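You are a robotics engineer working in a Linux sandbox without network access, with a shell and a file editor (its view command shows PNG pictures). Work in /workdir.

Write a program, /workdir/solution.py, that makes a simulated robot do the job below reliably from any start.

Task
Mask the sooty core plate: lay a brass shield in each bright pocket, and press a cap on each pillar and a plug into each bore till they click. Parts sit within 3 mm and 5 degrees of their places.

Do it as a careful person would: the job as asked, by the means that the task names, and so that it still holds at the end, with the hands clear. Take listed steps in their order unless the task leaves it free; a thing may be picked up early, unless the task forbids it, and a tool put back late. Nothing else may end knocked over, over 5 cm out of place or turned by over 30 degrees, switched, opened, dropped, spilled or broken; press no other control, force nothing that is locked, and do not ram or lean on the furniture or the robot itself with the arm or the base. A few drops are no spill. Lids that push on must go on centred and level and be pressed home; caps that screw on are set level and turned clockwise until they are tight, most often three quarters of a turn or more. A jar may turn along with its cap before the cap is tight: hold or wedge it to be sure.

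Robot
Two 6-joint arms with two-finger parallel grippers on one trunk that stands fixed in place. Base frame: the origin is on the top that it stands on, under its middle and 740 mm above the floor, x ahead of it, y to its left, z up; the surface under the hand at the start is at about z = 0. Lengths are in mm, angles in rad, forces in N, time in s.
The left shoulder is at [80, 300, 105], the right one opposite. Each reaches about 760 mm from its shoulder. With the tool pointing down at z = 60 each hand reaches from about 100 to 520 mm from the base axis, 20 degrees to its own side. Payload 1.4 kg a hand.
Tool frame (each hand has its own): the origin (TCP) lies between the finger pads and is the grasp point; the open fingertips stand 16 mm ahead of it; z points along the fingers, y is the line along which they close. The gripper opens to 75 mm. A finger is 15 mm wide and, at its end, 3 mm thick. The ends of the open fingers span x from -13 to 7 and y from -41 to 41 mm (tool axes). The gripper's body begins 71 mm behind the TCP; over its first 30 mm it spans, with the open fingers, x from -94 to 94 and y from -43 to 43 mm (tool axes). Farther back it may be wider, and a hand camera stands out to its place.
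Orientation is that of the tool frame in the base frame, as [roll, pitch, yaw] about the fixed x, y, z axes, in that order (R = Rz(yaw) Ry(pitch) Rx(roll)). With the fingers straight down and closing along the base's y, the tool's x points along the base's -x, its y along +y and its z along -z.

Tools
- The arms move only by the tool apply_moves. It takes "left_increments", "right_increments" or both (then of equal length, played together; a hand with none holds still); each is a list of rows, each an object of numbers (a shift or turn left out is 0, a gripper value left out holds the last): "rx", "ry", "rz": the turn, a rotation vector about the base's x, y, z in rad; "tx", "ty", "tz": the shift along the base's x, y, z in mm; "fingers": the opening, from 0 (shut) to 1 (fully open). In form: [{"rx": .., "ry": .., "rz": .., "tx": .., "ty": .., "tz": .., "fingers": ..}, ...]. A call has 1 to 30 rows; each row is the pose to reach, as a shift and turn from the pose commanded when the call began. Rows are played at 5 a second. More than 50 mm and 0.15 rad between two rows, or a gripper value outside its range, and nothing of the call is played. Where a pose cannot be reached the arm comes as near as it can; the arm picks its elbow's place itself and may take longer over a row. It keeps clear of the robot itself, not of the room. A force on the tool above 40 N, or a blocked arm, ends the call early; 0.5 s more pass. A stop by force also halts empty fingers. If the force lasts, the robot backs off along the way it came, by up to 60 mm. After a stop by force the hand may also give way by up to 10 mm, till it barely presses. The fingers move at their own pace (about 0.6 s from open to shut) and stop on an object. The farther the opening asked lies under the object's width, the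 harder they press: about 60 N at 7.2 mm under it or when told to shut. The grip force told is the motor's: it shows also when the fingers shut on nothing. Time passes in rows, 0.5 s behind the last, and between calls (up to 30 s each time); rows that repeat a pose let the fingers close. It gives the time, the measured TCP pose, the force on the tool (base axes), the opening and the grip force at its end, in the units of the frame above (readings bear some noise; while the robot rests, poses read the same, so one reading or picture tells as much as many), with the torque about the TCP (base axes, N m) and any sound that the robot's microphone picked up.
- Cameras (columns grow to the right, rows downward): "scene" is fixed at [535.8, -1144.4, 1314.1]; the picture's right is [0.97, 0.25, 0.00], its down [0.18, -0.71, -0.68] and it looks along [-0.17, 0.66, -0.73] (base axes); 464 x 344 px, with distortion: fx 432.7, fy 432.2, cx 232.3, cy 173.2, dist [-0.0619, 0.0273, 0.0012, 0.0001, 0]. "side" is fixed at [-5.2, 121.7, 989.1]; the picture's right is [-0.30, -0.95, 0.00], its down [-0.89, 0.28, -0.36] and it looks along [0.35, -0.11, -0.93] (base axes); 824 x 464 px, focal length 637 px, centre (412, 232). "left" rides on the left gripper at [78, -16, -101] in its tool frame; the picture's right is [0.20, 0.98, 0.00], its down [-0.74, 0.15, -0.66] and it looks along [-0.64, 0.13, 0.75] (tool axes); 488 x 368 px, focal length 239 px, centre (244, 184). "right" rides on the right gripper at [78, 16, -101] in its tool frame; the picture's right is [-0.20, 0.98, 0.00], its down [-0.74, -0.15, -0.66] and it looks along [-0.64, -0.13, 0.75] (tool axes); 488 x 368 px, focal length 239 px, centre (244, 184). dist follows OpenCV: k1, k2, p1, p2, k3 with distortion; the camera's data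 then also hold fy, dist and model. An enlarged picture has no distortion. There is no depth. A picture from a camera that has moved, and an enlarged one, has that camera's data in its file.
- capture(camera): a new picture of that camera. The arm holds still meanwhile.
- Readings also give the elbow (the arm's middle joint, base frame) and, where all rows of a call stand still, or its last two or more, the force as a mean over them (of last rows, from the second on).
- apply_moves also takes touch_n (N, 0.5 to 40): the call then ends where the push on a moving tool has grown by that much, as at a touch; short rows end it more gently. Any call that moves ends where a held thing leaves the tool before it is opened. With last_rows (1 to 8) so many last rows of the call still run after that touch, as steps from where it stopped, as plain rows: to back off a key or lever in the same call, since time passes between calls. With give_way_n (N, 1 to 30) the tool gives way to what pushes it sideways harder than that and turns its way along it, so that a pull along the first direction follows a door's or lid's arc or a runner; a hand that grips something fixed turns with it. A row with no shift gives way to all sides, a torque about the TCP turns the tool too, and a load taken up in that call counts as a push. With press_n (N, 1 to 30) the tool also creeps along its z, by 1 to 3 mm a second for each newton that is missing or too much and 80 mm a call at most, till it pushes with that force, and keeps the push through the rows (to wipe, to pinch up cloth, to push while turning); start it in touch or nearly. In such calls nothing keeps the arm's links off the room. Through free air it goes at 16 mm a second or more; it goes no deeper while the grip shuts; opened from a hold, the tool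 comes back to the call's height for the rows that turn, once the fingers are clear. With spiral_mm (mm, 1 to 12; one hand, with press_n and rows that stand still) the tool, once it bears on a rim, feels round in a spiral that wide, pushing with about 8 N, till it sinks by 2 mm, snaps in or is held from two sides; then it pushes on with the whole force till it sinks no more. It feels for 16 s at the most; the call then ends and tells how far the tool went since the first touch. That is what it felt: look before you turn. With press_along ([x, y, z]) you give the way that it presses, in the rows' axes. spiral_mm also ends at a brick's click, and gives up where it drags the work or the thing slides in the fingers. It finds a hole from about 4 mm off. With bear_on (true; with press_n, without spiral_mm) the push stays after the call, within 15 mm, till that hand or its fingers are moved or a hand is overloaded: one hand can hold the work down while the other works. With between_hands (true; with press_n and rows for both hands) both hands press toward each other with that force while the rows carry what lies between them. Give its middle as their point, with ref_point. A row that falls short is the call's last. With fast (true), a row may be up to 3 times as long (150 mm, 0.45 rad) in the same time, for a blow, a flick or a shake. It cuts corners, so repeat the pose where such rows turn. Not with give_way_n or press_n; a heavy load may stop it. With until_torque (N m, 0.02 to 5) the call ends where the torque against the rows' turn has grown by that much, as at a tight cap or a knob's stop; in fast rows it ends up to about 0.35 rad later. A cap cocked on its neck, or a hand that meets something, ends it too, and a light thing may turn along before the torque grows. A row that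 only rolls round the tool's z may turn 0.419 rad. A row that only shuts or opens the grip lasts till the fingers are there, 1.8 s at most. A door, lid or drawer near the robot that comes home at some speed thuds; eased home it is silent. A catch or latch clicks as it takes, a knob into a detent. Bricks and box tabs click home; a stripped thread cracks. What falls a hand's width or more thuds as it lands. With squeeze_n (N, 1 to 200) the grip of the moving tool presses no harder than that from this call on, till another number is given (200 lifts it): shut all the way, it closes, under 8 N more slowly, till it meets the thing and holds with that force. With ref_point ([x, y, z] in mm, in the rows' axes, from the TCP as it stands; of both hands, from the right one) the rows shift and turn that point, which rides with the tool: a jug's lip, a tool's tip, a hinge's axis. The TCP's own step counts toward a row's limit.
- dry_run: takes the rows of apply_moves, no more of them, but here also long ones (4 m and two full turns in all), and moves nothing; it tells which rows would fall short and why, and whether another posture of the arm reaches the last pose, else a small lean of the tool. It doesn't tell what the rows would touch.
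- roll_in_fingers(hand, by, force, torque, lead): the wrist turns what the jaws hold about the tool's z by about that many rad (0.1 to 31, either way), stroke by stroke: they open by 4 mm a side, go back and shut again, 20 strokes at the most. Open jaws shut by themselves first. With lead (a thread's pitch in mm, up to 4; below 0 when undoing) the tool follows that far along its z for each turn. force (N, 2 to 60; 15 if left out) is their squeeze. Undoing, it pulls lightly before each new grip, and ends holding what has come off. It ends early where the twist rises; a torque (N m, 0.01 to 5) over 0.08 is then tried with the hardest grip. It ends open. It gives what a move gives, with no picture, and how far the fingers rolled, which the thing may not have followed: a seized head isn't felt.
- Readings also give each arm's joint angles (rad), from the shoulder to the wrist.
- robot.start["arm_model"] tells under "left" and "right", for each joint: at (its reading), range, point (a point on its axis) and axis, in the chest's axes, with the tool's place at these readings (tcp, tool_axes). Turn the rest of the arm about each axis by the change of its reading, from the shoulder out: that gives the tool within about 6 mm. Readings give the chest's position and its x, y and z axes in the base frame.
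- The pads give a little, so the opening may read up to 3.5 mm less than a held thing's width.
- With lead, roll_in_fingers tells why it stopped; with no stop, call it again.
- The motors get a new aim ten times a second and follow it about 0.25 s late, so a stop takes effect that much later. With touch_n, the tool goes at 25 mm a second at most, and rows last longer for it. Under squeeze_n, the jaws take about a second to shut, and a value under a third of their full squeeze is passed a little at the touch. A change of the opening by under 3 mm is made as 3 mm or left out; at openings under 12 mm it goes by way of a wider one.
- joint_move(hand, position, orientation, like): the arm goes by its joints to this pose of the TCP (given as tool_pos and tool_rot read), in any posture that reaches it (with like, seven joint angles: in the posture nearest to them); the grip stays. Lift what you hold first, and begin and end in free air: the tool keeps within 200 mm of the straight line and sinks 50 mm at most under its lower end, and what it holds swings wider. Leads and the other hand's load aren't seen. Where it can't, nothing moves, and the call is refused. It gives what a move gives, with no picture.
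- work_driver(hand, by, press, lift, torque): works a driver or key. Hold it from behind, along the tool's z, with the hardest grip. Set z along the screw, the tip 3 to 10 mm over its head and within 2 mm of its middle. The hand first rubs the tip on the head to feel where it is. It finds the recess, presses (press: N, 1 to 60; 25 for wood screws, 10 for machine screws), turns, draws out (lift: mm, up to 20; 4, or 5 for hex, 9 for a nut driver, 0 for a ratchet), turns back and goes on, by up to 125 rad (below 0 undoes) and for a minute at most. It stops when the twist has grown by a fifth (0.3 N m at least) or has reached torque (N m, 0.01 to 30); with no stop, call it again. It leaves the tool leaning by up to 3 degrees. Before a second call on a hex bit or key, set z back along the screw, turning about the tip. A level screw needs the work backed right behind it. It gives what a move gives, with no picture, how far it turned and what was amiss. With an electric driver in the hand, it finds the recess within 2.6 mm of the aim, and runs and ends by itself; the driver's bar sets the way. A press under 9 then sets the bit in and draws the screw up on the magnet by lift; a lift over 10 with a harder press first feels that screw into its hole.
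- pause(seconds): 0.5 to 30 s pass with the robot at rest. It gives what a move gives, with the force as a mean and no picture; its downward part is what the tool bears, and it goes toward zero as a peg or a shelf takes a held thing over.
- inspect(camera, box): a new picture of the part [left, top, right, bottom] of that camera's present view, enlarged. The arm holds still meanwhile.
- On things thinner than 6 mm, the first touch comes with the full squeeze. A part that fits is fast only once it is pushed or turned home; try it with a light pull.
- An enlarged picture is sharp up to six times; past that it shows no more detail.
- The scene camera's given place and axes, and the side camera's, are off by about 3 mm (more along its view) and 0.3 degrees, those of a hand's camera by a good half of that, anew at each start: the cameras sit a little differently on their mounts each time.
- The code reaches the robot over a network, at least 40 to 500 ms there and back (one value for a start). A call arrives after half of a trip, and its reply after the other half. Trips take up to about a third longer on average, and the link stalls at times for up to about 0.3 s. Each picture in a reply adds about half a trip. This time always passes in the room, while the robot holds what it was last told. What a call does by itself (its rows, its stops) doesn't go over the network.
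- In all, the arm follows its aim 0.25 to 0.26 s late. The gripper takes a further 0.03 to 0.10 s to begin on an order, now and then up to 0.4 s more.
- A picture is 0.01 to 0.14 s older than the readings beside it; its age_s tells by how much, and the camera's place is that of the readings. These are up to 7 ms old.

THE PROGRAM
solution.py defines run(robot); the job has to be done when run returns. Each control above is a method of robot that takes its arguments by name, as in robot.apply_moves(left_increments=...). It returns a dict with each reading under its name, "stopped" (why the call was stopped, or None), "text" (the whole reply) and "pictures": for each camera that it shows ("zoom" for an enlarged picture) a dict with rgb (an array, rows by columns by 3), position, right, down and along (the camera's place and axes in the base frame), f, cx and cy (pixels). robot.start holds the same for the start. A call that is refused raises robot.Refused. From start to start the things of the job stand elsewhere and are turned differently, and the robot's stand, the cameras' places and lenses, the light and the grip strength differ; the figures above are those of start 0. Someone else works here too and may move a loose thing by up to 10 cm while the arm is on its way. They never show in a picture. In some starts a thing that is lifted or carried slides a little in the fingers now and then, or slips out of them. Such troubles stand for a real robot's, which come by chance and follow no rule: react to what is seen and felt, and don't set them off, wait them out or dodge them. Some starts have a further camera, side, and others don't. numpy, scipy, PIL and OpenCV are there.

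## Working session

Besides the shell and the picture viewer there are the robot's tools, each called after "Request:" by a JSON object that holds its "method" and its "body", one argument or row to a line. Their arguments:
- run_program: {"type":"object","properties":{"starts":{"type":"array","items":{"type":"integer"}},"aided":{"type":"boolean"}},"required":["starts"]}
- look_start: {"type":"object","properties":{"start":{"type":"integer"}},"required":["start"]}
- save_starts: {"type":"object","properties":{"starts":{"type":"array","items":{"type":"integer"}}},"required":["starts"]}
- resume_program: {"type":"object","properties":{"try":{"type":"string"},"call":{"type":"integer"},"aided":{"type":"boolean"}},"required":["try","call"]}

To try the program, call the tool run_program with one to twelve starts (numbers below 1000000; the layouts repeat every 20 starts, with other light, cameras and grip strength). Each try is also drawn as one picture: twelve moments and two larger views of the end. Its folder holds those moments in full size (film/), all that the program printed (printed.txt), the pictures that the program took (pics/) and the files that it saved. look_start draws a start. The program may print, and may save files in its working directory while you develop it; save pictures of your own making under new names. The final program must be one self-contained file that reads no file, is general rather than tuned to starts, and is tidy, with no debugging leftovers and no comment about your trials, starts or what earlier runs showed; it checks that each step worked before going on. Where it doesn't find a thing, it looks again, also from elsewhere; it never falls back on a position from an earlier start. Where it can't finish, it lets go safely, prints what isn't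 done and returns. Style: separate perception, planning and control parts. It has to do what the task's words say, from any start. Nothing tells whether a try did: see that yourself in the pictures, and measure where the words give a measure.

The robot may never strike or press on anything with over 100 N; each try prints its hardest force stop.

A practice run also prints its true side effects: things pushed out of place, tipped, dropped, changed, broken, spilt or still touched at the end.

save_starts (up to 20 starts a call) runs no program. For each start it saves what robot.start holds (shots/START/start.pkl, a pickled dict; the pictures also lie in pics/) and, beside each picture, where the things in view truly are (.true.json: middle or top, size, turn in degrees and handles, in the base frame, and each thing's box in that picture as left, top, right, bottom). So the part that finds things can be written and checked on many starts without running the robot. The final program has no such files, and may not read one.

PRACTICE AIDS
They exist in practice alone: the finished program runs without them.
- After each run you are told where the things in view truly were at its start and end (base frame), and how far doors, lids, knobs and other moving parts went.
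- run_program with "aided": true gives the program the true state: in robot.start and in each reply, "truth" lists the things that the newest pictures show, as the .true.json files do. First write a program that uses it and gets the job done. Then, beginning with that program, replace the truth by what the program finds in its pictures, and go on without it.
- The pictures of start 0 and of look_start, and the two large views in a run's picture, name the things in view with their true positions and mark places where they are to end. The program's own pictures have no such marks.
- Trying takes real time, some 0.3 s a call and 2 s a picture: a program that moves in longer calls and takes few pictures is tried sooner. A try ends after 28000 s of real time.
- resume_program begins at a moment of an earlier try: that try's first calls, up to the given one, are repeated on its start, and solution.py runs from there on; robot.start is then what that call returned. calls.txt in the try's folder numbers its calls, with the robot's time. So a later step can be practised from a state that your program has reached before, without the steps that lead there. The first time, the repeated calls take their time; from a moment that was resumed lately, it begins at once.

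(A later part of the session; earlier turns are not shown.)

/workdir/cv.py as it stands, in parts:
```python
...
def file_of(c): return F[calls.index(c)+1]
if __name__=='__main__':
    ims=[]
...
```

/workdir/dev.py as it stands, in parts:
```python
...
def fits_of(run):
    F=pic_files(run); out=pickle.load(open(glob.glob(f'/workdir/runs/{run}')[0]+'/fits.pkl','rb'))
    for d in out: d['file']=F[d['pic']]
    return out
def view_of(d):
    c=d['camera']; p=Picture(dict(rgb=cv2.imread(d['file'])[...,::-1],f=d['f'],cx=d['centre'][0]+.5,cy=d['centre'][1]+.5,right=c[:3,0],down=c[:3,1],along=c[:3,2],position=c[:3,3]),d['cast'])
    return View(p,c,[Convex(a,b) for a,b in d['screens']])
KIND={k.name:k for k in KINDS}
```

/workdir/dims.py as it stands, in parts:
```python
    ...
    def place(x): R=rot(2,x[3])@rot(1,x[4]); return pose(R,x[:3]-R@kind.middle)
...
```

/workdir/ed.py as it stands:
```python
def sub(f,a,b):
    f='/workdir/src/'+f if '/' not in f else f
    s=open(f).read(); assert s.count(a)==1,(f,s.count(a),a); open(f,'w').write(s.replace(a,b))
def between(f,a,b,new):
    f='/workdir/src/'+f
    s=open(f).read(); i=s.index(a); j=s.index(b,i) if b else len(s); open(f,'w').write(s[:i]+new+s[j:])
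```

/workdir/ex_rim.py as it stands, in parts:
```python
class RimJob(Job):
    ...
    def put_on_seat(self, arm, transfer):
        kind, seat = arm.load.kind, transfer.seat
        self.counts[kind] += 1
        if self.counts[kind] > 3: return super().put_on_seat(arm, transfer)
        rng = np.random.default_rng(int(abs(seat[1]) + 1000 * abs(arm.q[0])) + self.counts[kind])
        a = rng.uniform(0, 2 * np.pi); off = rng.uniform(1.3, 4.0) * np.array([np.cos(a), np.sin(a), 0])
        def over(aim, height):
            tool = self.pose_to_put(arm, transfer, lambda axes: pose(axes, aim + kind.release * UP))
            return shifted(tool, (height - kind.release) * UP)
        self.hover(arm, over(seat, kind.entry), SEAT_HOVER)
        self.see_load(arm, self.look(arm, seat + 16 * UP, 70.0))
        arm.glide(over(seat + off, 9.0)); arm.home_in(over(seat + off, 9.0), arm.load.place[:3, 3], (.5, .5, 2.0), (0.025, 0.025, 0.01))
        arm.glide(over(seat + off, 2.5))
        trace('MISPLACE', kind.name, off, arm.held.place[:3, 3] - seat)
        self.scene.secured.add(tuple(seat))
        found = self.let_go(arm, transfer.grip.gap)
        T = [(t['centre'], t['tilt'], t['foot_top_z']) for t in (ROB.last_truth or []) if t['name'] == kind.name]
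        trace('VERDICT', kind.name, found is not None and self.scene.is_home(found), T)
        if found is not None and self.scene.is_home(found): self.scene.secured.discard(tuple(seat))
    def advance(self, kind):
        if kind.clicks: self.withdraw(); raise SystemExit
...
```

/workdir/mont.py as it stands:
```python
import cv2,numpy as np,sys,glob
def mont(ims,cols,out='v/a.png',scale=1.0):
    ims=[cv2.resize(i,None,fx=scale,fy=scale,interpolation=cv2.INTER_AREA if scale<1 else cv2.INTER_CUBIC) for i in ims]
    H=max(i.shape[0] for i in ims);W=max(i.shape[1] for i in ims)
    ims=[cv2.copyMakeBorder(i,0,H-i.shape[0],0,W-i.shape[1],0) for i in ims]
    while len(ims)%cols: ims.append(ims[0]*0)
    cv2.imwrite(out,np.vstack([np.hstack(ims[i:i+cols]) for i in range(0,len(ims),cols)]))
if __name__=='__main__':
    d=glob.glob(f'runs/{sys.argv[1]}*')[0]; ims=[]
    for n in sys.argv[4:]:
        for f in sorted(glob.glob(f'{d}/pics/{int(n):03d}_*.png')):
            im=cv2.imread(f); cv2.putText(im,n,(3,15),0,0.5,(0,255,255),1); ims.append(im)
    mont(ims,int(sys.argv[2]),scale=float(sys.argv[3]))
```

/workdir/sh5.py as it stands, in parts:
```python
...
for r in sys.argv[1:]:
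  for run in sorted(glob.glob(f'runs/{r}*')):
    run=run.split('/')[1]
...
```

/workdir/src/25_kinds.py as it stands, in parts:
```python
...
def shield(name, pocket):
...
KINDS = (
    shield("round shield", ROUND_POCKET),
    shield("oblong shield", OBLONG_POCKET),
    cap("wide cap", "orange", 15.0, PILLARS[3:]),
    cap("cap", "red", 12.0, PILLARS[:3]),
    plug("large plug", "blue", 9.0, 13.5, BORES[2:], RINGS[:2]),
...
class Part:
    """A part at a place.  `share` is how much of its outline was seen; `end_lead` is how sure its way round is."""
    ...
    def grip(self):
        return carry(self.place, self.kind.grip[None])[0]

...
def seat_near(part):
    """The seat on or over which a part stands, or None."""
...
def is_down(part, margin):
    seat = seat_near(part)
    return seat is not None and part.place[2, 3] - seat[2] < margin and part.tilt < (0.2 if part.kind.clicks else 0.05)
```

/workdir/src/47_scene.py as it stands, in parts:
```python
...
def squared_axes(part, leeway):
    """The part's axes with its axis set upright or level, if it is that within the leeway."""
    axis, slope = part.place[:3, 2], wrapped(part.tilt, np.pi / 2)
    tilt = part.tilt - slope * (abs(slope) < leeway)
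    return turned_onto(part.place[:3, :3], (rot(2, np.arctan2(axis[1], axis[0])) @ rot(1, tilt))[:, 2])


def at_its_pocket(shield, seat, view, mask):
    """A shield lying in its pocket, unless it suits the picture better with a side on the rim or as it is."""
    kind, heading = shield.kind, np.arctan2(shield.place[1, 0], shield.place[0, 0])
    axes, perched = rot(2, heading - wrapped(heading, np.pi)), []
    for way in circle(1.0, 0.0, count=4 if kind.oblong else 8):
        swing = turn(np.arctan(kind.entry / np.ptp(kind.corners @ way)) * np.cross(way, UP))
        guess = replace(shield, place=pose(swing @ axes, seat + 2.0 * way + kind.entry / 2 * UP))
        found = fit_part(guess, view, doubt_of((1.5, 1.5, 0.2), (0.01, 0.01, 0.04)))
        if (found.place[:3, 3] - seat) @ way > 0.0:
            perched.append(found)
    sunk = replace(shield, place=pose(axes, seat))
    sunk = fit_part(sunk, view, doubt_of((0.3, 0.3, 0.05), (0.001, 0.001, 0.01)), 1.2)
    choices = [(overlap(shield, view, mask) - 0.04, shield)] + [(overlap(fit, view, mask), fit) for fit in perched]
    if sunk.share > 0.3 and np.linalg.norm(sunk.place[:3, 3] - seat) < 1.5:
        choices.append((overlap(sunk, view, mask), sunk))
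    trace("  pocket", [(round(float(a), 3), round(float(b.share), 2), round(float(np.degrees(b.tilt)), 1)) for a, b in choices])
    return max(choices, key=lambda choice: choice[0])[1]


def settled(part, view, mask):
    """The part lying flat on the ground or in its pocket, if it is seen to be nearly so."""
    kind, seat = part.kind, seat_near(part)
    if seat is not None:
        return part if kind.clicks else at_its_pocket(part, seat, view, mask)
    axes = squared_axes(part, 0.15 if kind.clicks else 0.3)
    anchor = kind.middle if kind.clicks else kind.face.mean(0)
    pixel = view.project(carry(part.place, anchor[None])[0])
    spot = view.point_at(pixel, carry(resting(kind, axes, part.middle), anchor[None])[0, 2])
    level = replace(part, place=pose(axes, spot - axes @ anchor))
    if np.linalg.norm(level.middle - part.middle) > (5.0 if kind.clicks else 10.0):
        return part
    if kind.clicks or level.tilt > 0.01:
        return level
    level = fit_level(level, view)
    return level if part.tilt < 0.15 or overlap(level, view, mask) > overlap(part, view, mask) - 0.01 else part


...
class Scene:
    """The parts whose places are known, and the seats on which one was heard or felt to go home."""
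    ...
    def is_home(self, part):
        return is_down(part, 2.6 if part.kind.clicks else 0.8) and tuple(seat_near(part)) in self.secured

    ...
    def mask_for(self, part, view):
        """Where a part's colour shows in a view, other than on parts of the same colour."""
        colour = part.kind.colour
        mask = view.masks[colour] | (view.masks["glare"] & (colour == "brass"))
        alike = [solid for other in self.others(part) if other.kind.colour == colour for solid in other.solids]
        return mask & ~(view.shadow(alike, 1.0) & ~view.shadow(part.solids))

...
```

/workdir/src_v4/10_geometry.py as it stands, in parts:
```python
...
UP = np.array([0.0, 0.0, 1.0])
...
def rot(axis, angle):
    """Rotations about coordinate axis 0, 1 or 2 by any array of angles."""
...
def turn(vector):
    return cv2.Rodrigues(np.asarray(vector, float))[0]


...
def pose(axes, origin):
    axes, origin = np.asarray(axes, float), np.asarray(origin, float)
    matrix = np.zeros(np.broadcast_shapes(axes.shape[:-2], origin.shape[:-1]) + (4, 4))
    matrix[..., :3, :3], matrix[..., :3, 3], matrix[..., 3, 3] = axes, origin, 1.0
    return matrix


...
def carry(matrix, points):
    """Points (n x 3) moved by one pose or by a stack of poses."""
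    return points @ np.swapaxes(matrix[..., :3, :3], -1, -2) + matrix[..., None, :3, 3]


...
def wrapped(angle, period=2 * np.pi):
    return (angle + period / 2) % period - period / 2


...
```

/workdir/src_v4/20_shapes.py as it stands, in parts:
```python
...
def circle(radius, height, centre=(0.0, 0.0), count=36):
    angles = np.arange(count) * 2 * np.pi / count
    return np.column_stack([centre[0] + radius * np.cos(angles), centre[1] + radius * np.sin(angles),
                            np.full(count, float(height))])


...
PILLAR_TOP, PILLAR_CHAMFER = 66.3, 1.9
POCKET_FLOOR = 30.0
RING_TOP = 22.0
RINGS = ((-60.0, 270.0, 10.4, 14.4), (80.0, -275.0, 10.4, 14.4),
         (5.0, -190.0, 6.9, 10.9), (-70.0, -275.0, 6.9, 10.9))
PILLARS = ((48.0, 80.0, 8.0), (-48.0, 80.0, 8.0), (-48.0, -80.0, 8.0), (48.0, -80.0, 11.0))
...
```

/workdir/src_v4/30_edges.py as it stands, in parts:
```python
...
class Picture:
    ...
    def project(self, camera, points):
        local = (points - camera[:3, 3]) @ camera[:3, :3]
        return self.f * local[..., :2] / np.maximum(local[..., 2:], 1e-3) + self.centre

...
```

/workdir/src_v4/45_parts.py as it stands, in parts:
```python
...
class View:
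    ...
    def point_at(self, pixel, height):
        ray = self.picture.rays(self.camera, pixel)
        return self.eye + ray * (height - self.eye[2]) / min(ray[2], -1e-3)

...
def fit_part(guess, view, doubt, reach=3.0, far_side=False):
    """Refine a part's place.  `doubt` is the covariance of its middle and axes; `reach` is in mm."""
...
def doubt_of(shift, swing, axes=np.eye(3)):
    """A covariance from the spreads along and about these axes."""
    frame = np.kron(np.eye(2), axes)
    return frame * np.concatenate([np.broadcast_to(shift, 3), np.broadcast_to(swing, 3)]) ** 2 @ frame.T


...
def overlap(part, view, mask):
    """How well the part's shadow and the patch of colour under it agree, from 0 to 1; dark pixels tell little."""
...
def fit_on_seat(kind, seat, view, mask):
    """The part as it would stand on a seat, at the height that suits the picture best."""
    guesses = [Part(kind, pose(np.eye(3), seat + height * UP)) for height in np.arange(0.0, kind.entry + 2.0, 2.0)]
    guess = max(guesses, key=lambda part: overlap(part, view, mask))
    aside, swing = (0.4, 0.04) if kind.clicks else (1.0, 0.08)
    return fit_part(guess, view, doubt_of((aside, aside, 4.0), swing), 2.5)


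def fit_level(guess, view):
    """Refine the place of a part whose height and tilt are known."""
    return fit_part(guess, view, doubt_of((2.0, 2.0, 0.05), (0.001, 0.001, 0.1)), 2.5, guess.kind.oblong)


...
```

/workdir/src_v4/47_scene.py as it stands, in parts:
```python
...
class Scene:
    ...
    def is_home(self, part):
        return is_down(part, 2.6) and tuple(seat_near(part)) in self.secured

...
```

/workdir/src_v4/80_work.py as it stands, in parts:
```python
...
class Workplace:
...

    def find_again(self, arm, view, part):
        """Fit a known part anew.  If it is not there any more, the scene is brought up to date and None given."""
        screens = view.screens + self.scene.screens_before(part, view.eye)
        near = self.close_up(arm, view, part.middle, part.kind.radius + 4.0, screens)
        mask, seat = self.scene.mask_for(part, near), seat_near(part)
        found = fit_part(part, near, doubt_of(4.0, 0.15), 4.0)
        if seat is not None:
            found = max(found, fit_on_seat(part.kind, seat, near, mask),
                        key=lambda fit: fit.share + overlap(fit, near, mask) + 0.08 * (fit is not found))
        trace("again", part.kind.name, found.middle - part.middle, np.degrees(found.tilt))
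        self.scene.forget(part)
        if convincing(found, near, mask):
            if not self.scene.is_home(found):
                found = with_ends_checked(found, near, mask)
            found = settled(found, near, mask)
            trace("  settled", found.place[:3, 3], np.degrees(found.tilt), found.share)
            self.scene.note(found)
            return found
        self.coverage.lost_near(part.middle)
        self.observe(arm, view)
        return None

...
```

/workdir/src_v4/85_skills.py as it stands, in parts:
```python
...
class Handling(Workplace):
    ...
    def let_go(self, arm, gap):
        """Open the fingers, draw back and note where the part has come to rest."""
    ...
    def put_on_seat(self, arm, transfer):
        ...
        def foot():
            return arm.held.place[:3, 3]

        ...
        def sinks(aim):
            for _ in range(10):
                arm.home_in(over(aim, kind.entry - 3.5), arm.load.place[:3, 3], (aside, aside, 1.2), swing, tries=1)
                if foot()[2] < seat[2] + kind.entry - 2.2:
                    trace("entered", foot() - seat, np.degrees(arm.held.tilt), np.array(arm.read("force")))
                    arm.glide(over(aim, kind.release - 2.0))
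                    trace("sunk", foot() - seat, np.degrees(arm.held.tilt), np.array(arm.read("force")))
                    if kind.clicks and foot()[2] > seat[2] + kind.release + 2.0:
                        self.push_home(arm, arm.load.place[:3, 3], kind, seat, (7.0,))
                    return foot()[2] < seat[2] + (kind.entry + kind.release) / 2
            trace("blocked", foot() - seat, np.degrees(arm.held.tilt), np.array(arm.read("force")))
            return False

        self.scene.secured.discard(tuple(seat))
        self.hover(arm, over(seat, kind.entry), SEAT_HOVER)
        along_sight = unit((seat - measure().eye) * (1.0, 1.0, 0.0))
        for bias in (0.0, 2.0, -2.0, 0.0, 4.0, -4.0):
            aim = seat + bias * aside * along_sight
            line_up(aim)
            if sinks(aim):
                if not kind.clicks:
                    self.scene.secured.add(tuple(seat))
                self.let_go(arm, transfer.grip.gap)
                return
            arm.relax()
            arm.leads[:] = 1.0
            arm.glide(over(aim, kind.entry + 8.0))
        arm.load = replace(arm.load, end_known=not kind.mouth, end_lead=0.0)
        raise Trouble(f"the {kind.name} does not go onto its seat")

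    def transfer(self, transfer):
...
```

```bash
cd /workdir && grep -n "on_level_ground" src/* ; cat > sh6.py <<'E'
from dev import *
def trace(*a): pass
def samples(runs):
  for r in runs:
    for run in sorted(glob.glob(f'runs/{r}*')):
      run=run.split('/')[1]
      try: F=fits_of(run)
      except Exception as e: continue
      for d in F:
        if d['who']=='find_again' and 'oblong' in d['kind']:
            kind=KIND[d['kind']]; part=Part(kind,d['found'],d['share']); seat=seat_near(part)
            if seat is None: continue
            t=[t for t in (d['truth'] or []) if t['name']==kind.name]
            truth=(t[0]['centre'][2],t[0]['tilt']) if t else ((45.,9) if run=='024_start100' else (42.,0))
            v=view_of(d); sc=Scene(); other=KINDS[1-KINDS.index(kind)]
            sc.parts=[Part(other,pose(np.eye(3),other.seats[0]))]
            mask=sc.mask_for(part,v)
            part=max(part,fit_on_seat(kind,seat,v,mask),key=lambda f:f.share+overlap(f,v,mask)+0.08*(f is not part))
            yield run,d['call'],truth,part,seat,v,mask
if __name__=='__main__':
  for run,call,truth,part,seat,v,mask in samples(sys.argv[1:]):
    kind=part.kind
    heading=np.arctan2(part.place[1,0],part.place[0,0]); axes=rot(2,heading-wrapped(heading,np.pi))
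    sunk=fit_part(replace(part,place=pose(axes,seat)),v,doubt_of((0.3,0.3,0.05),(0.001,0.001,0.01)),1.2)
    rims=[]
    for way in circle(1.0,0.0,count=4):
        sw=turn(np.arctan(7.8/np.ptp(kind.corners@way))*np.cross(way,UP))
        f=fit_part(Part(kind,pose(sw@axes,seat+1.5*way+3.5*UP)),v,doubt_of((1.5,1.5,0.2),(0.01,0.01,0.04)),3.0)
        rims.append((overlap(f,v,mask),f.share,(f.place[:3,3]-seat)@way))
    flat=fit_level(Part(kind,pose(squared_axes(part,0.5),v.point_at(v.project(carry(part.place,kind.face.mean(0)[None])[0]),42.0)-6*UP)),v)
    b=max(rims)
    print(run,call,truth,f"sunk {overlap(sunk,v,mask):.3f} {sunk.share:.2f} | free {overlap(part,v,mask):.3f} {part.share:.2f} | rim {b[0]:.3f} {b[1]:.2f} s {b[2]:.1f} | flat {overlap(flat,v,mask):.3f} {flat.share:.2f}",flat.place[:2,3]-seat[:2])
E
python sh6.py 025 024 | sort -k3,4 | cut -c1-170
```

```text
src/25_kinds.py:128:def on_level_ground(part):
src/65_routes.py:111:    if stops and not (part.kind.clicks or on_level_ground(part)):
src/85_skills.py:87:        if not kind.clicks and on_level_ground(found):
024_start104 100 (42.0, 0) sunk 0.975 0.71 | free 0.931 0.92 | rim 0.935 0.53 s 1.3 | flat 0.883 0.75 [-3.781  0.071]
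024_start108 113 (42.0, 0) sunk 0.982 0.67 | free 0.966 0.74 | rim 0.932 0.46 s 0.9 | flat 0.878 0.60 [ 0.944 -2.331]
024_start109 140 (42.0, 0) sunk 0.969 0.52 | free 0.949 0.92 | rim 0.945 0.44 s 0.4 | flat 0.908 0.55 [ 2.509 -0.807]
024_start112 126 (42.0, 0) sunk 0.978 0.67 | free 0.979 0.75 | rim 0.931 0.54 s 0.1 | flat 0.872 0.59 [-0.947 -2.878]
024_start113 109 (42.0, 0) sunk 0.984 0.52 | free 0.936 0.96 | rim 0.941 0.46 s 0.7 | flat 0.860 0.71 [-0.492 -3.439]
024_start114 146 (42.0, 0) sunk 0.979 0.71 | free 0.965 0.97 | rim 0.928 0.40 s 0.3 | flat 0.858 0.75 [-1.023  3.35 ]
024_start117 124 (42.0, 0) sunk 0.968 0.92 | free 0.974 0.93 | rim 0.925 0.50 s 0.7 | flat 0.868 0.52 [-3.721  0.464]
024_start118 101 (42.0, 0) sunk 0.973 0.88 | free 0.947 0.94 | rim 0.934 0.34 s 0.4 | flat 0.877 0.64 [-2.963  0.887]
024_start121 113 (42.0, 0) sunk 0.959 0.55 | free 0.939 0.95 | rim 0.928 0.60 s -0.1 | flat 0.874 0.78 [-0.726  2.826]
024_start130 115 (42.0, 0) sunk 0.965 0.51 | free 0.908 0.93 | rim 0.935 0.70 s 0.2 | flat 0.884 0.86 [-0.765  2.782]
024_start137 106 (42.0, 0) sunk 0.975 0.91 | free 0.962 0.74 | rim 0.939 0.34 s 0.4 | flat 0.879 0.64 [-2.772  0.928]
025_start100 247 (42.0, 0) sunk 0.970 0.47 | free 0.983 0.93 | rim 0.933 0.41 s 0.1 | flat 0.853 0.91 [ 2.833 -2.815]
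025_start100 251 (42.0, 0) sunk 0.977 0.59 | free 0.946 0.90 | rim 0.932 0.45 s 0.1 | flat 0.856 0.68 [-1.062  3.462]
025_start100 511 (42.0, 0) sunk 0.969 0.66 | free 0.961 0.59 | rim 0.918 0.49 s 0.0 | flat 0.849 0.82 [-1.045 -3.564]
025_start11 230 (42.0, 0) sunk 0.948 0.53 | free 0.932 0.88 | rim 0.929 0.36 s -0.1 | flat 0.857 0.76 [ 0.69  -3.445]
025_start11 233 (42.0, 0) sunk 0.981 0.59 | free 0.949 0.94 | rim 0.931 0.45 s 0.3 | flat 0.870 0.69 [-0.878  2.564]
025_start11 285 (42.0, 0) sunk 0.969 0.79 | free 0.978 0.83 | rim 0.928 0.59 s 0.1 | flat 0.860 0.59 [-3.371  1.167]
025_start11 289 (42.0, 0) sunk 0.970 0.71 | free 0.939 0.85 | rim 0.936 0.41 s 0.6 | flat 0.856 0.93 [-3.093 -2.532]
025_start11 420 (42.0, 0) sunk 0.964 0.65 | free 0.948 0.96 | rim 0.936 0.43 s -0.0 | flat 0.871 0.72 [-0.506  2.913]
025_start3 570 (42.0, 0) sunk 0.972 0.51 | free 0.972 0.68 | rim 0.929 0.42 s 0.1 | flat 0.857 0.69 [2.619 2.913]
025_start5 289 (42.0, 0) sunk 0.984 0.71 | free 0.916 0.90 | rim 0.952 0.54 s 0.2 | flat 0.877 0.81 [-3.407 -1.051]
025_start5 292 (42.0, 0) sunk 0.976 0.66 | free 0.971 0.93 | rim 0.936 0.60 s 1.0 | flat 0.874 0.79 [-3.945  0.364]
025_start5 389 (42.0, 0) sunk 0.976 0.82 | free 0.970 0.86 | rim 0.936 0.49 s 0.6 | flat 0.883 0.46 [-3.337 -0.619]
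025_start6 263 (42.0, 0) sunk 0.976 0.62 | free 0.972 0.54 | rim 0.934 0.45 s 0.1 | flat 0.860 0.79 [-0.999  3.481]
025_start6 268 (42.0, 0) sunk 0.964 0.48 | free 0.955 0.75 | rim 0.938 0.38 s 0.1 | flat 0.871 0.75 [3.033 1.854]
025_start6 428 (42.0, 0) sunk 0.974 0.62 | free 0.946 0.73 | rim 0.941 0.51 s 0.1 | flat 0.875 0.88 [2.479 1.909]
025_start8 435 (42.0, 0) sunk 0.969 0.65 | free 0.985 0.94 | rim 0.916 0.43 s -0.0 | flat 0.852 0.78 [-0.988 -3.205]
025_start100 304 (45.0, 14) sunk 0.862 0.43 | free 0.893 0.71 | rim 0.924 0.46 s 1.8 | flat 0.887 0.70 [ 2.237 -1.888]
025_start100 309 (45.0, 14) sunk 0.834 0.43 | free 0.943 0.81 | rim 0.956 0.53 s 2.9 | flat 0.918 0.56 [ 0.133 -1.921]
025_start3 238 (45.0, 14) sunk 0.915 0.65 | free 0.905 0.69 | rim 0.950 0.75 s 1.2 | flat 0.860 0.72 [ 1.504 -2.32 ]
025_start3 241 (45.0, 14) sunk 0.948 0.42 | free 0.908 0.65 | rim 0.930 0.50 s 1.1 | flat 0.885 0.69 [ 2.213 -1.493]
025_start8 258 (45.0, 14) sunk 0.859 0.39 | free 0.869 0.76 | rim 0.951 0.59 s 2.4 | flat 0.883 0.72 [ 2.215 -1.731]
025_start8 264 (45.0, 14) sunk 0.818 0.57 | free 0.950 0.84 | rim 0.954 0.59 s 3.8 | flat 0.944 0.36 [-0.496 -2.393]
025_start8 308 (45.0, 14) sunk 0.915 0.07 | free 0.899 0.68 | rim 0.922 0.33 s -0.0 | flat 0.882 0.63 [-2.311 -1.712]
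025_start8 311 (45.0, 14) sunk 0.844 0.37 | free 0.965 0.79 | rim 0.931 0.64 s 2.9 | flat 0.937 0.41 [-0.365 -0.38 ]
025_start8 352 (45.0, 14) sunk 0.854 0.48 | free 0.909 0.72 | rim 0.954 0.60 s 2.5 | flat 0.944 0.71 [-0.499 -2.432]
025_start8 355 (45.0, 14) sunk 0.807 0.48 | free 0.937 0.92 | rim 0.943 0.76 s 4.2 | flat 0.941 0.37 [-0.043 -2.667]
024_start100 167 (45.0, 9) sunk 0.916 0.27 | free 0.897 0.53 | rim 0.967 0.75 s 2.7 | flat 0.900 0.53 [ 2.107 -1.848]
025_start11 338 (45.0, 9) sunk 0.822 0.24 | free 0.934 0.85 | rim 0.941 0.64 s 2.9 | flat 0.857 0.63 [ 2.215 -2.532]
025_start11 341 (45.0, 9) sunk 0.879 0.49 | free 0.966 0.71 | rim 0.970 0.68 s 2.8 | flat 0.952 0.67 [ 2.711 -0.16 ]
025_start6 310 (45.0, 9) sunk 0.875 0.27 | free 0.847 0.65 | rim 0.958 0.75 s 3.3 | flat 0.930 0.66 [3.166 1.019]
025_start6 313 (45.0, 9) sunk 0.831 0.36 | free 0.974 0.75 | rim 0.963 0.55 s 4.6 | flat 0.952 0.61 [ 4.273 -0.522]
025_start6 358 (45.0, 9) sunk 0.842 0.28 | free 0.957 0.80 | rim 0.979 0.62 s 2.9 | flat 0.942 0.45 [-2.439  1.232]
025_start6 361 (45.0, 9) sunk 0.911 0.35 | free 0.953 0.77 | rim 0.967 0.93 s 2.1 | flat 0.915 0.73 [-3.525 -0.51 ]
025_start100 355 (49.0, 0) sunk 0.676 0.24 | free 0.954 0.76 | rim 0.814 0.38 s -0.0 | flat 0.937 0.87 [-3.08  -1.967]
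025_start100 358 (49.0, 0) sunk 0.881 0.28 | free 0.968 0.84 | rim 0.912 0.28 s -0.1 | flat 0.975 0.80 [-1.466 -1.685]
025_start3 282 (49.0, 0) sunk 0.833 0.21 | free 0.965 0.87 | rim 0.959 0.69 s -1.3 | flat 0.964 0.71 [1.475 2.32 ]
025_start3 286 (49.0, 0) sunk 0.695 0.04 | free 0.927 0.72 | rim 0.942 0.69 s 2.9 | flat 0.961 0.72 [2.786 2.85 ]
025_start3 329 (49.0, 0) sunk 0.790 0.20 | free 0.945 0.68 | rim 0.907 0.42 s 2.9 | flat 0.934 0.77 [ 2.226 -2.855]
025_start3 332 (49.0, 0) sunk 0.694 0.04 | free 0.908 0.76 | rim 0.847 0.27 s 3.7 | flat 0.964 0.69 [ 3.061 -4.623]
025_start5 247 (49.0, 0) sunk 0.762 0.15 | free 0.948 0.83 | rim 0.904 0.39 s 3.3 | flat 0.959 0.76 [-0.762 -2.969]
```

```bash
cd /workdir && sed -n 60,150p src/65_routes.py; grep -h "TRANSFER oblong" runs/025_start3/trace.txt runs/025_start100/trace.txt | cut -c1-200
```

```text
    def tool(self, hand, station, grip, slant, giving):
        if giving:
            slant = (slant - self.tip[hand][station, grip, slant]) % len(SLANTS)
        return self.places[station, self.spin[hand][station, grip, slant]] @ self.grips[grip].holds[slant]


def free_spots(space, count=14):
    """Spots with plenty of room round them, well spread; those on the board come first."""
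    spots = [(x, sense * y) for y in (155, 200, 245, 290) for x in (-90, -45, 0, 45, 90) for sense in (1, -1)]
    spots += [(-190, y) for y in (-150, -75, 0, 75, 150)]
    spots = np.array([(*spot, ground_height(np.array(spot))) for spot in spots], float)
    spots = spots[space.room_beside(spots) > 36.0]
    chosen = list(spots[np.argsort(np.linalg.norm(spots[:, :2] - (-40.0, 0.0), axis=1))[:1]])
    while 0 < len(chosen) < min(count, len(spots)):
        apart = np.linalg.norm(spots[:, None] - chosen, axis=2).min(1)
        chosen.append(spots[np.argmax(apart * np.where(spots[:, 2] > 0, 1.0, 0.5))])
    return chosen


def stops_for(kind, grips, rooms, failures):
    """The stations at which a part of this kind may be put down on its way."""
    spots = free_spots(rooms[0][1])
    if not spots:
        return []
    stops = []
    ways = [(0.0, HEADINGS[:12 if kind.oblong else 1], 24, kind.leeway, 0.04 / max(kind.leeway, 0.04) * kind.clicks)]
    ways += [(np.pi / 2, HEADINGS, 2, 0.18, 0.3)] * kind.clicks
    for tilt, headings, spins, leeway, cost in ways:
        places = [clear_of_ground(kind, resting(kind, rot(2, heading) @ rot(1, tilt), spot))
                  for spot in spots for heading in headings]
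        extra = np.repeat([cost + 0.6 * (spot[2] < BOARD_TOP) for spot in spots], len(headings))
        stops.append(Stations(spins_of(kind, np.array(places), spins), grips, rooms, failures, HOVER, leeway, extra))
    return stops


def first_transfer(part, start, stops, goal, seat):
    """The first transfer on the cheapest route from the start to the goal, which lies over the seat.

    How a shield sits in the fingers is known well only if it is taken from level ground.
    """

    def onward(ahead):
        return {hand: np.minimum.reduce([(stations.give[hand] + rest[:, None, None]).min(0)
                                         for stations, rest in ahead]) for hand in SIDE}

    ahead = [(goal, np.zeros(1))]
    for _ in range(2):
        costs = onward(ahead)
        ahead[1:] = [(stop, TRANSFER_COST + np.minimum(*((stop.take[hand] + costs[hand]).min((1, 2)) for hand in SIDE)))
                     for stop in stops]
    if stops and not (part.kind.clicks or on_level_ground(part)):
        del ahead[0]
    totals = {hand: TRANSFER_COST + start.take[hand][0] + costs for hand, costs in onward(ahead).items()}
    hand = min(SIDE, key=lambda side: totals[side].min())
    grip, slant = np.unravel_index(totals[hand].argmin(), totals[hand].shape)
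    choices = [(stations.give[hand][:, grip, slant] + rest, stations) for stations, rest in ahead]
    costs, stations = min(choices, key=lambda choice: choice[0].min())
    return Transfer(hand, part, start.grips[grip], start.grips[grip].holds[slant],
                    start.tool(hand, 0, grip, slant, False), stations.tool(hand, costs.argmin(), grip, slant, True),
                    seat if stations is goal else None, totals[hand].min())


def rooms_for(calibrations, scene, part=None):
    """Each hand's calibration with the room that it has for handling a part."""
    open_ends = part is not None and abs(part.middle[1]) > BOARD_HALF[1] + 10.0
    return [(calibration, Space(calibration.hand, calibration.base, scene.others(part), open_ends))
            for calibration in calibrations]


def plan_righting(calibrations, scene, part, failures):
    """The transfer that tips an overturned shield so that it falls upright, or as far as can be.  Or None."""
    kind, rooms = part.kind, rooms_for(calibrations, scene, part)
    grips, spots = rim_grips_of(kind), free_spots(rooms[0][1])
    if not spots:
        return None
    start = Stations(spins_of(kind, levelled(part)[None]), grips, rooms, failures, HOVER)
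    for tilt, fall in ((0.6, 12.0), (0.9, 12.0), (2.1, 0.0)):
        places = np.array([shifted(resting(kind, rot(2, heading) @ rot(1, tilt) @ rot(2, spin), spot), fall * UP)
                           for spot in spots for heading in HEADINGS for spin in (0.0, np.pi / 2)[:len(grips)]])
        goal = Stations(spins_of(kind, places, 2), grips, rooms, failures, HOVER,
                        extra=BOARD_TOP > np.array([ground_height(place[:3, 3]) for place in places]))
        transfer = first_transfer(part, start, [], goal, None)
        if transfer.cost < 8.0:
            break
    return replace(transfer, fall=fall) if np.isfinite(transfer.cost) else None


def plan_transfer(calibrations, scene, parts, seats, failures):
    """The next transfer that brings one of these like parts nearer to one of the seats, or None."""
    if is_overturned(parts[0]):
[210 p97 t265] TRANSFER oblong shield right 2.33 from [   9.97 -245.72   24.5 ] 0.00 lean -0.00 -0.00 to [ 0. 28. 30.] [ 0.71 27.29 58.  ] 
[238 p108 t296] TRANSFER oblong shield right 4.65 from [ 0.54 27.21 42.49] 0.00 lean -5.00 -5.00 to None [  -0.11 -289.94   40.05] 
[259 p116 t327] TRANSFER oblong shield right 2.33 from [   0.97 -292.08   24.5 ] 0.00 lean 0.00 -0.00 to [ 0. 28. 30.] [-0.5  28.87 58.  ] 
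[282 p127 t352] TRANSFER oblong shield left 4.57 from [ 0.78 28.58 45.44] 6.59 lean 11.59 5.00 to None [ 43.13 290.    39.87] 
[302 p135 t382] TRANSFER oblong shield left 2.33 from [ 47.43 290.6   24.5 ] 0.00 lean 0.00 -0.00 to [ 0. 28. 30.] [-0.5  27.13 58.  ] 
[329 p146 t410] TRANSFER oblong shield left 4.56 from [ 1.29 26.21 45.46] 6.84 lean 11.84 5.00 to None [ 43.13 290.    39.87] 
[348 p154 t434] TRANSFER oblong shield left 2.33 from [ 45.84 288.89  24.5 ] 0.00 lean 0.00 -0.00 to [ 0. 28. 30.] [-0.5  27.13 58.  ] 
[497 p184 t565] TRANSFER oblong shield left 2.33 from [ 44.13 290.04  24.5 ] 0.00 lean -0.00 -0.00 to [ 0. 28. 30.] [ 0.87 28.5  58.  ] 
[219 p97 t361] TRANSFER oblong shield right 2.33 from [  50.34 -304.79   24.5 ] 0.00 lean 0.00 -0.00 to [ 0. 28. 30.] [ 0.87 27.5  58.  ] 
[247 p108 t407] TRANSFER oblong shield right 4.61 from [ 0.43 28.01 42.5 ] 0.00 lean 0.00 -0.00 to None [  90.5  -200.87   40.  ] 
[274 p116 t459] TRANSFER oblong shield right 2.33 from [  90.34 -199.14   24.5 ] 0.00 lean 0.00 -0.00 to [ 0. 28. 30.] [ 0.87 27.5  58.  ] 
[304 p127 t511] TRANSFER oblong shield left 4.55 from [ 1.17 29.43 45.33] 10.25 lean 10.25 -0.00 to None [ 90. 289.  40.] 
[327 p135 t563] TRANSFER oblong shield left 2.33 from [ 88.11 289.84  24.5 ] 0.00 lean 0.00 -0.00 to [ 0. 28. 30.] [ 0.87 28.5  58.  ] 
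[355 p146 t611] TRANSFER oblong shield left 4.58 from [-2.82 25.85 45.39] 6.62 lean 8.38 15.00 to None [ 86.45 290.    39.4 ] 
[374 p154 t646] TRANSFER oblong shield left 2.33 from [ 87.48 290.16  24.51] 0.00 lean 0.00 -0.00 to [ 0. 28. 30.] [-0.5  27.13 58.  ] 
```

```bash
cd /workdir && cat > e.py <<'E'
from ed import *
f='src/47_scene.py'
between(f,'def at_its_pocket','def settled','''def at_its_pocket(shield, seat, view, mask):
    """A shield lying in its pocket, unless it suits the picture better with a side on the rim or as it is."""
    kind, heading = shield.kind, np.arctan2(shield.place[1, 0], shield.place[0, 0])
    axes, perched = rot(2, heading - wrapped(heading, np.pi)), []
    for way in circle(1.0, 0.0, count=4 if kind.oblong else 8):
        swing = turn(np.arctan(PERCH / np.ptp(kind.corners @ way)) * np.cross(way, UP))
        guess = replace(shield, place=pose(swing @ axes, seat + 1.5 * way + 0.45 * PERCH * UP))
        perched.append(fit_part(guess, view, doubt_of((1.5, 1.5, 0.2), (0.01, 0.01, 0.04))))
    sunk = replace(shield, place=pose(axes, seat))
    sunk = fit_part(sunk, view, doubt_of((0.3, 0.3, 0.05), (0.001, 0.001, 0.01)), 1.2)
    likely = sunk.share > 0.3 and np.linalg.norm(sunk.place[:3, 3] - seat) < 1.5
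    return max([shield] + perched + [sunk] * likely, key=lambda fit: overlap(fit, view, mask) - 0.04 * (fit is shield))


''')
sub(f,'''        return is_down(part, 2.6 if part.kind.clicks else 0.8) and tuple''','''        return is_down(part, 2.6) and tuple''')
sub('src/20_shapes.py','''POCKET_FLOOR = 30.0
''','''POCKET_FLOOR = 30.0
# How much higher a shield's one side is than its other when it has caught on a pocket's rim.
PERCH = 7.8
''')
f='src/85_skills.py'
sub(f,'''                    return foot()[2] < seat[2] + (kind.entry + kind.release) / 2
''','''                    return foot()[2] < seat[2] + (1.2 if kind.oblong else (kind.entry + kind.release) / 2)
''')
sub(f,'''                if not kind.clicks:
                    self.scene.secured.add(tuple(seat))
                self.let_go(arm, transfer.grip.gap)
                return
''','''                found = self.let_go(arm, transfer.grip.gap)
                if not kind.clicks and found is not None and is_down(found, 0.8):
                    self.scene.secured.add(tuple(seat))
                return
''')
E
cat ed.py; python e.py && sed -n 68,100p src/47_scene.py
```

```text
def sub(f,a,b):
    f='/workdir/src/'+f if '/' not in f else f
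    s=open(f).read(); assert s.count(a)==1,(f,s.count(a),a); open(f,'w').write(s.replace(a,b))
def between(f,a,b,new):
    f='/workdir/src/'+f
    s=open(f).read(); i=s.index(a); j=s.index(b,i) if b else len(s); open(f,'w').write(s[:i]+new+s[j:])Traceback (most recent call last):
  File "/workdir/e.py", line 3, in <module>
    between(f,'def at_its_pocket','def settled','''def at_its_pocket(shield, seat, view, mask):
    ~~~~~~~^^^^^^^^^^^^^^^^^^^^^^^^^^^^^^^^^^^^^^^^^^^^^^^^^^^^^^^^^^^^^^^^^^^^^^^^^^^^^^^^^^^^
        """A shield lying in its pocket, unless it suits the picture better with a side on the rim or as it is."""
        ^^^^^^^^^^^^^^^^^^^^^^^^^^^^^^^^^^^^^^^^^^^^^^^^^^^^^^^^^^^^^^^^^^^^^^^^^^^^^^^^^^^^^^^^^^^^^^^^^^^^^^^^^^
    ...<11 lines>...
    
    
    ''')
    ^^^^
  File "/workdir/ed.py", line 6, in between
    s=open(f).read(); i=s.index(a); j=s.index(b,i) if b else len(s); open(f,'w').write(s[:i]+new+s[j:])
      ~~~~^^^
FileNotFoundError: [Errno 2] No such file or directory: '/workdir/src/src/47_scene.py'
```

```bash
cd /workdir && sed -i "s#    f='/workdir/src/'+f\$#    f='/workdir/src/'+f if '/' not in f else f#" ed.py && python e.py && sed -n 68,100p src/47_scene.py && cat > sh7.py <<'E'
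from sh6 import *
import sh6, dev
bad=0;n=0
for r in sys.argv[1:]:
  for run in sorted(glob.glob(f'runs/{r}*')):
    run=run.split('/')[1]
    try: F=fits_of(run)
    except Exception as e: continue
    for d in F:
        if d['who']=='find_again' and 'shield' in d['kind']:
            kind=KIND[d['kind']]; part=Part(kind,d['found'],d['share']); seat=seat_near(part)
            if seat is None: continue
            t=[t for t in (d['truth'] or []) if t['name']==kind.name]
            truth=(t[0]['centre'][2],t[0]['tilt']) if t else ((45.,9) if run=='024_start100' and kind.oblong else (42.,0))
            v=view_of(d); sc=Scene(); other=KINDS[1-KINDS.index(kind)]
            sc.parts=[Part(other,pose(np.eye(3),other.seats[0]))]
            mask=sc.mask_for(part,v)
            part=max(part,fit_on_seat(kind,seat,v,mask),key=lambda f:f.share+overlap(f,v,mask)+0.08*(f is not part))
            f=settled(part,v,mask); n+=1
            if is_down(f,0.8)!=(truth[0]==42): print(run,d['call'],kind.name,truth,f.place[:3,3]-seat,np.degrees(f.tilt))
print(n)
E
python sh7.py 014 015 016 017 018 020 024 025
```

```text
    return turned_onto(part.place[:3, :3], (rot(2, np.arctan2(axis[1], axis[0])) @ rot(1, tilt))[:, 2])


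def at_its_pocket(shield, seat, view, mask):
    """A shield lying in its pocket, unless it suits the picture better with a side on the rim or as it is."""
    kind, heading = shield.kind, np.arctan2(shield.place[1, 0], shield.place[0, 0])
    axes, perched = rot(2, heading - wrapped(heading, np.pi)), []
    for way in circle(1.0, 0.0, count=4 if kind.oblong else 8):
        swing = turn(np.arctan(PERCH / np.ptp(kind.corners @ way)) * np.cross(way, UP))
        guess = replace(shield, place=pose(swing @ axes, seat + 1.5 * way + 0.45 * PERCH * UP))
        perched.append(fit_part(guess, view, doubt_of((1.5, 1.5, 0.2), (0.01, 0.01, 0.04))))
    sunk = replace(shield, place=pose(axes, seat))
    sunk = fit_part(sunk, view, doubt_of((0.3, 0.3, 0.05), (0.001, 0.001, 0.01)), 1.2)
    likely = sunk.share > 0.3 and np.linalg.norm(sunk.place[:3, 3] - seat) < 1.5
    return max([shield] + perched + [sunk] * likely, key=lambda fit: overlap(fit, view, mask) - 0.04 * (fit is shield))


def settled(part, view, mask):
    """The part lying flat on the ground or in its pocket, if it is seen to be nearly so."""
    kind, seat = part.kind, seat_near(part)
    if seat is not None:
        return part if kind.clicks else at_its_pocket(part, seat, view, mask)
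    axes = squared_axes(part, 0.15 if kind.clicks else 0.3)
    anchor = kind.middle if kind.clicks else kind.face.mean(0)
    pixel = view.project(carry(part.place, anchor[None])[0])
    spot = view.point_at(pixel, carry(resting(kind, axes, part.middle), anchor[None])[0, 2])
    level = replace(part, place=pose(axes, spot - axes @ anchor))
    if np.linalg.norm(level.middle - part.middle) > (5.0 if kind.clicks else 10.0):
        return part
    if kind.clicks or level.tilt > 0.01:
        return level
    level = fit_level(level, view)
    return level if part.tilt < 0.15 or overlap(level, view, mask) > overlap(part, view, mask) - 0.01 else partTraceback (most recent call last):
  File "/workdir/sh7.py", line 19, in <module>
    f=settled(part,v,mask); n+=1
  File "/workdir/src/47_scene.py", line 89, in settled
    return part if kind.clicks else at_its_pocket(part, seat, view, mask)
                                    ~~~~~~~~~~~~~^^^^^^^^^^^^^^^^^^^^^^^^
  File "/workdir/src/47_scene.py", line 82, in at_its_pocket
    return max([shield] + perched + [sunk] * likely, key=lambda fit: overlap(fit, view, mask) - 0.04 * (fit is shield))
                                    ~~~~~~~^~~~~~~~
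TypeError: can't multiply sequence by non-int of type 'numpy.bool'
```

```bash
cd /workdir && cat > e.py <<'E'
from ed import *
f='src/47_scene.py'
between(f,'def at_its_pocket','def settled','''def at_its_pocket(shield, seat, view, mask):
    """A shield lying in its pocket, unless it suits the picture better with a side on the rim or as it is."""
    kind, heading = shield.kind, np.arctan2(shield.place[1, 0], shield.place[0, 0])
    axes, fits = rot(2, heading - wrapped(heading, np.pi)), [shield]
    for way in circle(1.0, 0.0, count=4 if kind.oblong else 8):
        swing = turn(np.arctan(PERCH / np.ptp(kind.corners @ way)) * np.cross(way, UP))
        perched = replace(shield, place=pose(swing @ axes, seat + 1.5 * way + 0.45 * PERCH * UP))
        fits.append(fit_part(perched, view, doubt_of((1.5, 1.5, 0.2), (0.01, 0.01, 0.04))))
    sunk = replace(shield, place=pose(axes, seat))
    sunk = fit_part(sunk, view, doubt_of((0.3, 0.3, 0.05), (0.001, 0.001, 0.01)), 1.2)
    if sunk.share > 0.3 and np.linalg.norm(sunk.place[:3, 3] - seat) < 1.5:
        fits.append(sunk)
    return max(fits, key=lambda fit: overlap(fit, view, mask) - 0.04 * (fit is shield))


''')
E
python e.py; python sh7.py 014 015 016 017 018 020 024 025
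```

```text
016_start32 86 round shield (42.0, 0) [-0.219 -0.762  3.523] 10.86656724830743
025_start3 241 oblong shield (45.0, 14) [ 0.12  -0.759 -0.003] 0.0013231613081854199
181
```

```bash
cd /workdir && cat > e.py <<'E'
from ed import *
f='src/47_scene.py'
sub(f,'''    """A shield lying in its pocket, unless it suits the picture better with a side on the rim or as it is."""
''','''    """A shield lying in its pocket, unless it suits the picture better as it is or with a straight side on the rim."""
''')
sub(f,'''    for way in circle(1.0, 0.0, count=4 if kind.oblong else 8):''','''    for way in circle(1.0, 0.0, count=4) if kind.oblong else ():''')
E
python e.py; python sh7.py 014 015 016 017 018 020 024 025; ./build.sh; cat src/50_calibration.py
```

```text
025_start3 241 oblong shield (45.0, 14) [ 0.12  -0.759 -0.003] 0.0013231613081854199
181
# ----------------------------------------------------------------------------
# Perception: where a hand truly is, learnt from what its camera sees
# ----------------------------------------------------------------------------


def gravity_torques(hand, q):
    """The torque (N m) that the arm's own weight puts on each joint, roughly."""
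    tool, points, axes = chain(hand, q)
    weights = np.array([0.0, 1.2, 1.0, 0.45, 0.4, 0.7]) * 9.81e-3
    middles = np.vstack([(points[:4] + points[1:5]) / 2, points[4] + 20 * tool[:3, 2],
                         points[4] + 75 * tool[:3, 2] + 4 * tool[:3, 0]])
    levers = np.cumsum((weights[:, None] * middles)[::-1], 0)[::-1]
    levers -= np.cumsum(weights[::-1])[::-1, None] * points
    return np.sum(axes * np.cross(levers, -UP), 1)


@dataclass
class Sighting:
    q: np.ndarray
    play: np.ndarray
    camera: np.ndarray
    weight: np.ndarray


class Calibration:
    """Maps one arm's joint readings to its true pose in the work frame.

    The unknowns are the base's pose, the joints' zero errors, their sag, their play under
    motion and under weight, and the camera's seat on the hand.
    """

    BASE, ZERO, SAG, JOINTS, SEAT = slice(0, 6), slice(6, 12), slice(12, 18), slice(6, 30), slice(30, 36)
    EXPECTED = np.concatenate([
        np.zeros(12), np.array([0, 0.45, 0.05, 5, 4.5, 0]) * 1e-3,
        np.array([-2.3, -0.3, -0.3, -0.6, -1, -0.8]) * 1e-3,
        np.array([0, 0, 0, 1.4, 1, 0]) * 1e-3, np.zeros(6)])
    SPREAD = np.concatenate([
        (30, 30, 5, 0.013, 0.013, 0.08), (0.01, 0.012, 0.012, 0.03, 0.035, 0.055),
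        np.array([1e-3, 0.3, 0.3, 2, 2, 1e-3]) * 1e-3, np.full(6, 5e-4),
        np.array([1e-3, 1e-3, 1e-3, 1.2, 0.5, 1e-3]) * 1e-3, (1.2, 1.2, 1.2, 0.0025, 0.0025, 0.0025)])
    JITTER = np.array([1.2, 0.6, 0.4, 1.0, 1.0, 0.8]) * 1e-3

    def __init__(self, hand, seat, base):
        self.hand, self.told_seat, self.told_base = hand, seat, base
        self.values, self.covariance = self.EXPECTED.copy(), np.diag(self.SPREAD**2)
        self.sightings = []

    @property
    def base(self):
        """The pose of the robot's base frame in the work frame."""
        return nudged(self.told_base, self.values[self.BASE])

    @property
    def seat(self):
        return nudged(self.told_seat, self.values[self.SEAT])

    def slack_terms(self, q, play):
        load = gravity_torques(self.hand, q)
        return np.hstack([np.diag(term) for term in (np.ones(6), load, play, np.tanh(load / 0.05))])

    def true_joints(self, q, play):
        return q + self.slack_terms(q, play) @ self.values[self.JOINTS]

    def tool(self, q, play):
        return self.base @ forward(self.hand, self.true_joints(q, play))

    def readings_for(self, tool, play):
        """The joint readings at which the tool truly stands at the given pose."""
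        true = joints_for(self.hand, inverse(self.base) @ tool)
        q = true - self.values[self.ZERO]
        for _ in range(2):
            q = q + true - self.true_joints(q, play)
        return q

    def usual_offset(self):
        return self.values[self.ZERO] + self.values[self.SAG] * (0, 7.5, 5.2, 0.2, 0, 0)

    def rough_tools(self, q):
        """As tool, less exactly, for a stack of readings."""
        return self.base @ forward(self.hand, q + self.usual_offset())

    def rough_readings(self, tools):
        """As readings_for, less exactly, for a stack of poses."""
        return joints_for(self.hand, inverse(self.base) @ tools) - self.usual_offset()

    def linearised(self, q, play):
        """The camera's pose, its rates by the unknowns and the covariance of its jitter."""
        base = self.base
        tool, points, axes = chain(self.hand, self.true_joints(q, play))
        camera = base @ tool @ self.seat
        eye, points, axes = camera[:3, 3], carry(base, points), axes @ base[:3, :3].T
        joints = np.concatenate([np.cross(axes, eye - points), axes], 1).T
        by_base = np.eye(6)
        by_base[:3, 3:] = np.cross(np.eye(3), eye - base[:3, 3]).T
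        by_seat = np.kron(np.eye(2), (base @ tool)[:3, :3])
        rates = np.hstack([by_base, joints @ self.slack_terms(q, play), by_seat])
        return camera, rates, (joints * self.JITTER**2) @ joints.T

    def expected_camera(self, q, play):
        camera, rates, jitter = self.linearised(q, play)
        return camera, rates @ self.covariance @ rates.T + jitter

    def learn(self, q, play, fit):
        noise = np.linalg.inv(fit.information + np.diag([1e-4] * 3 + [1.0] * 3))
        noise += self.linearised(q, play)[2] + np.diag([0.1] * 3 + [4e-4] * 3) ** 2
        self.sightings.append(Sighting(q, play, fit.camera, np.linalg.inv(noise)))
        for _ in range(3 if len(self.sightings) < 6 else 1):
            information = np.diag(self.SPREAD**-2.0)
            pull = information @ (self.EXPECTED - self.values)
            for sighting in self.sightings[:12] + self.sightings[12:][-48:]:
                camera, rates, _ = self.linearised(sighting.q, sighting.play)
                miss = difference(sighting.camera, camera)
                misfit = miss @ sighting.weight @ miss if len(self.sightings) > 6 else 0.0
                weighted = rates.T @ sighting.weight / max(1.0, misfit / 15.0)
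                information += weighted @ rates
                pull += weighted @ miss
            self.covariance = np.linalg.inv(information)
            self.values = self.values + self.covariance @ pull
```

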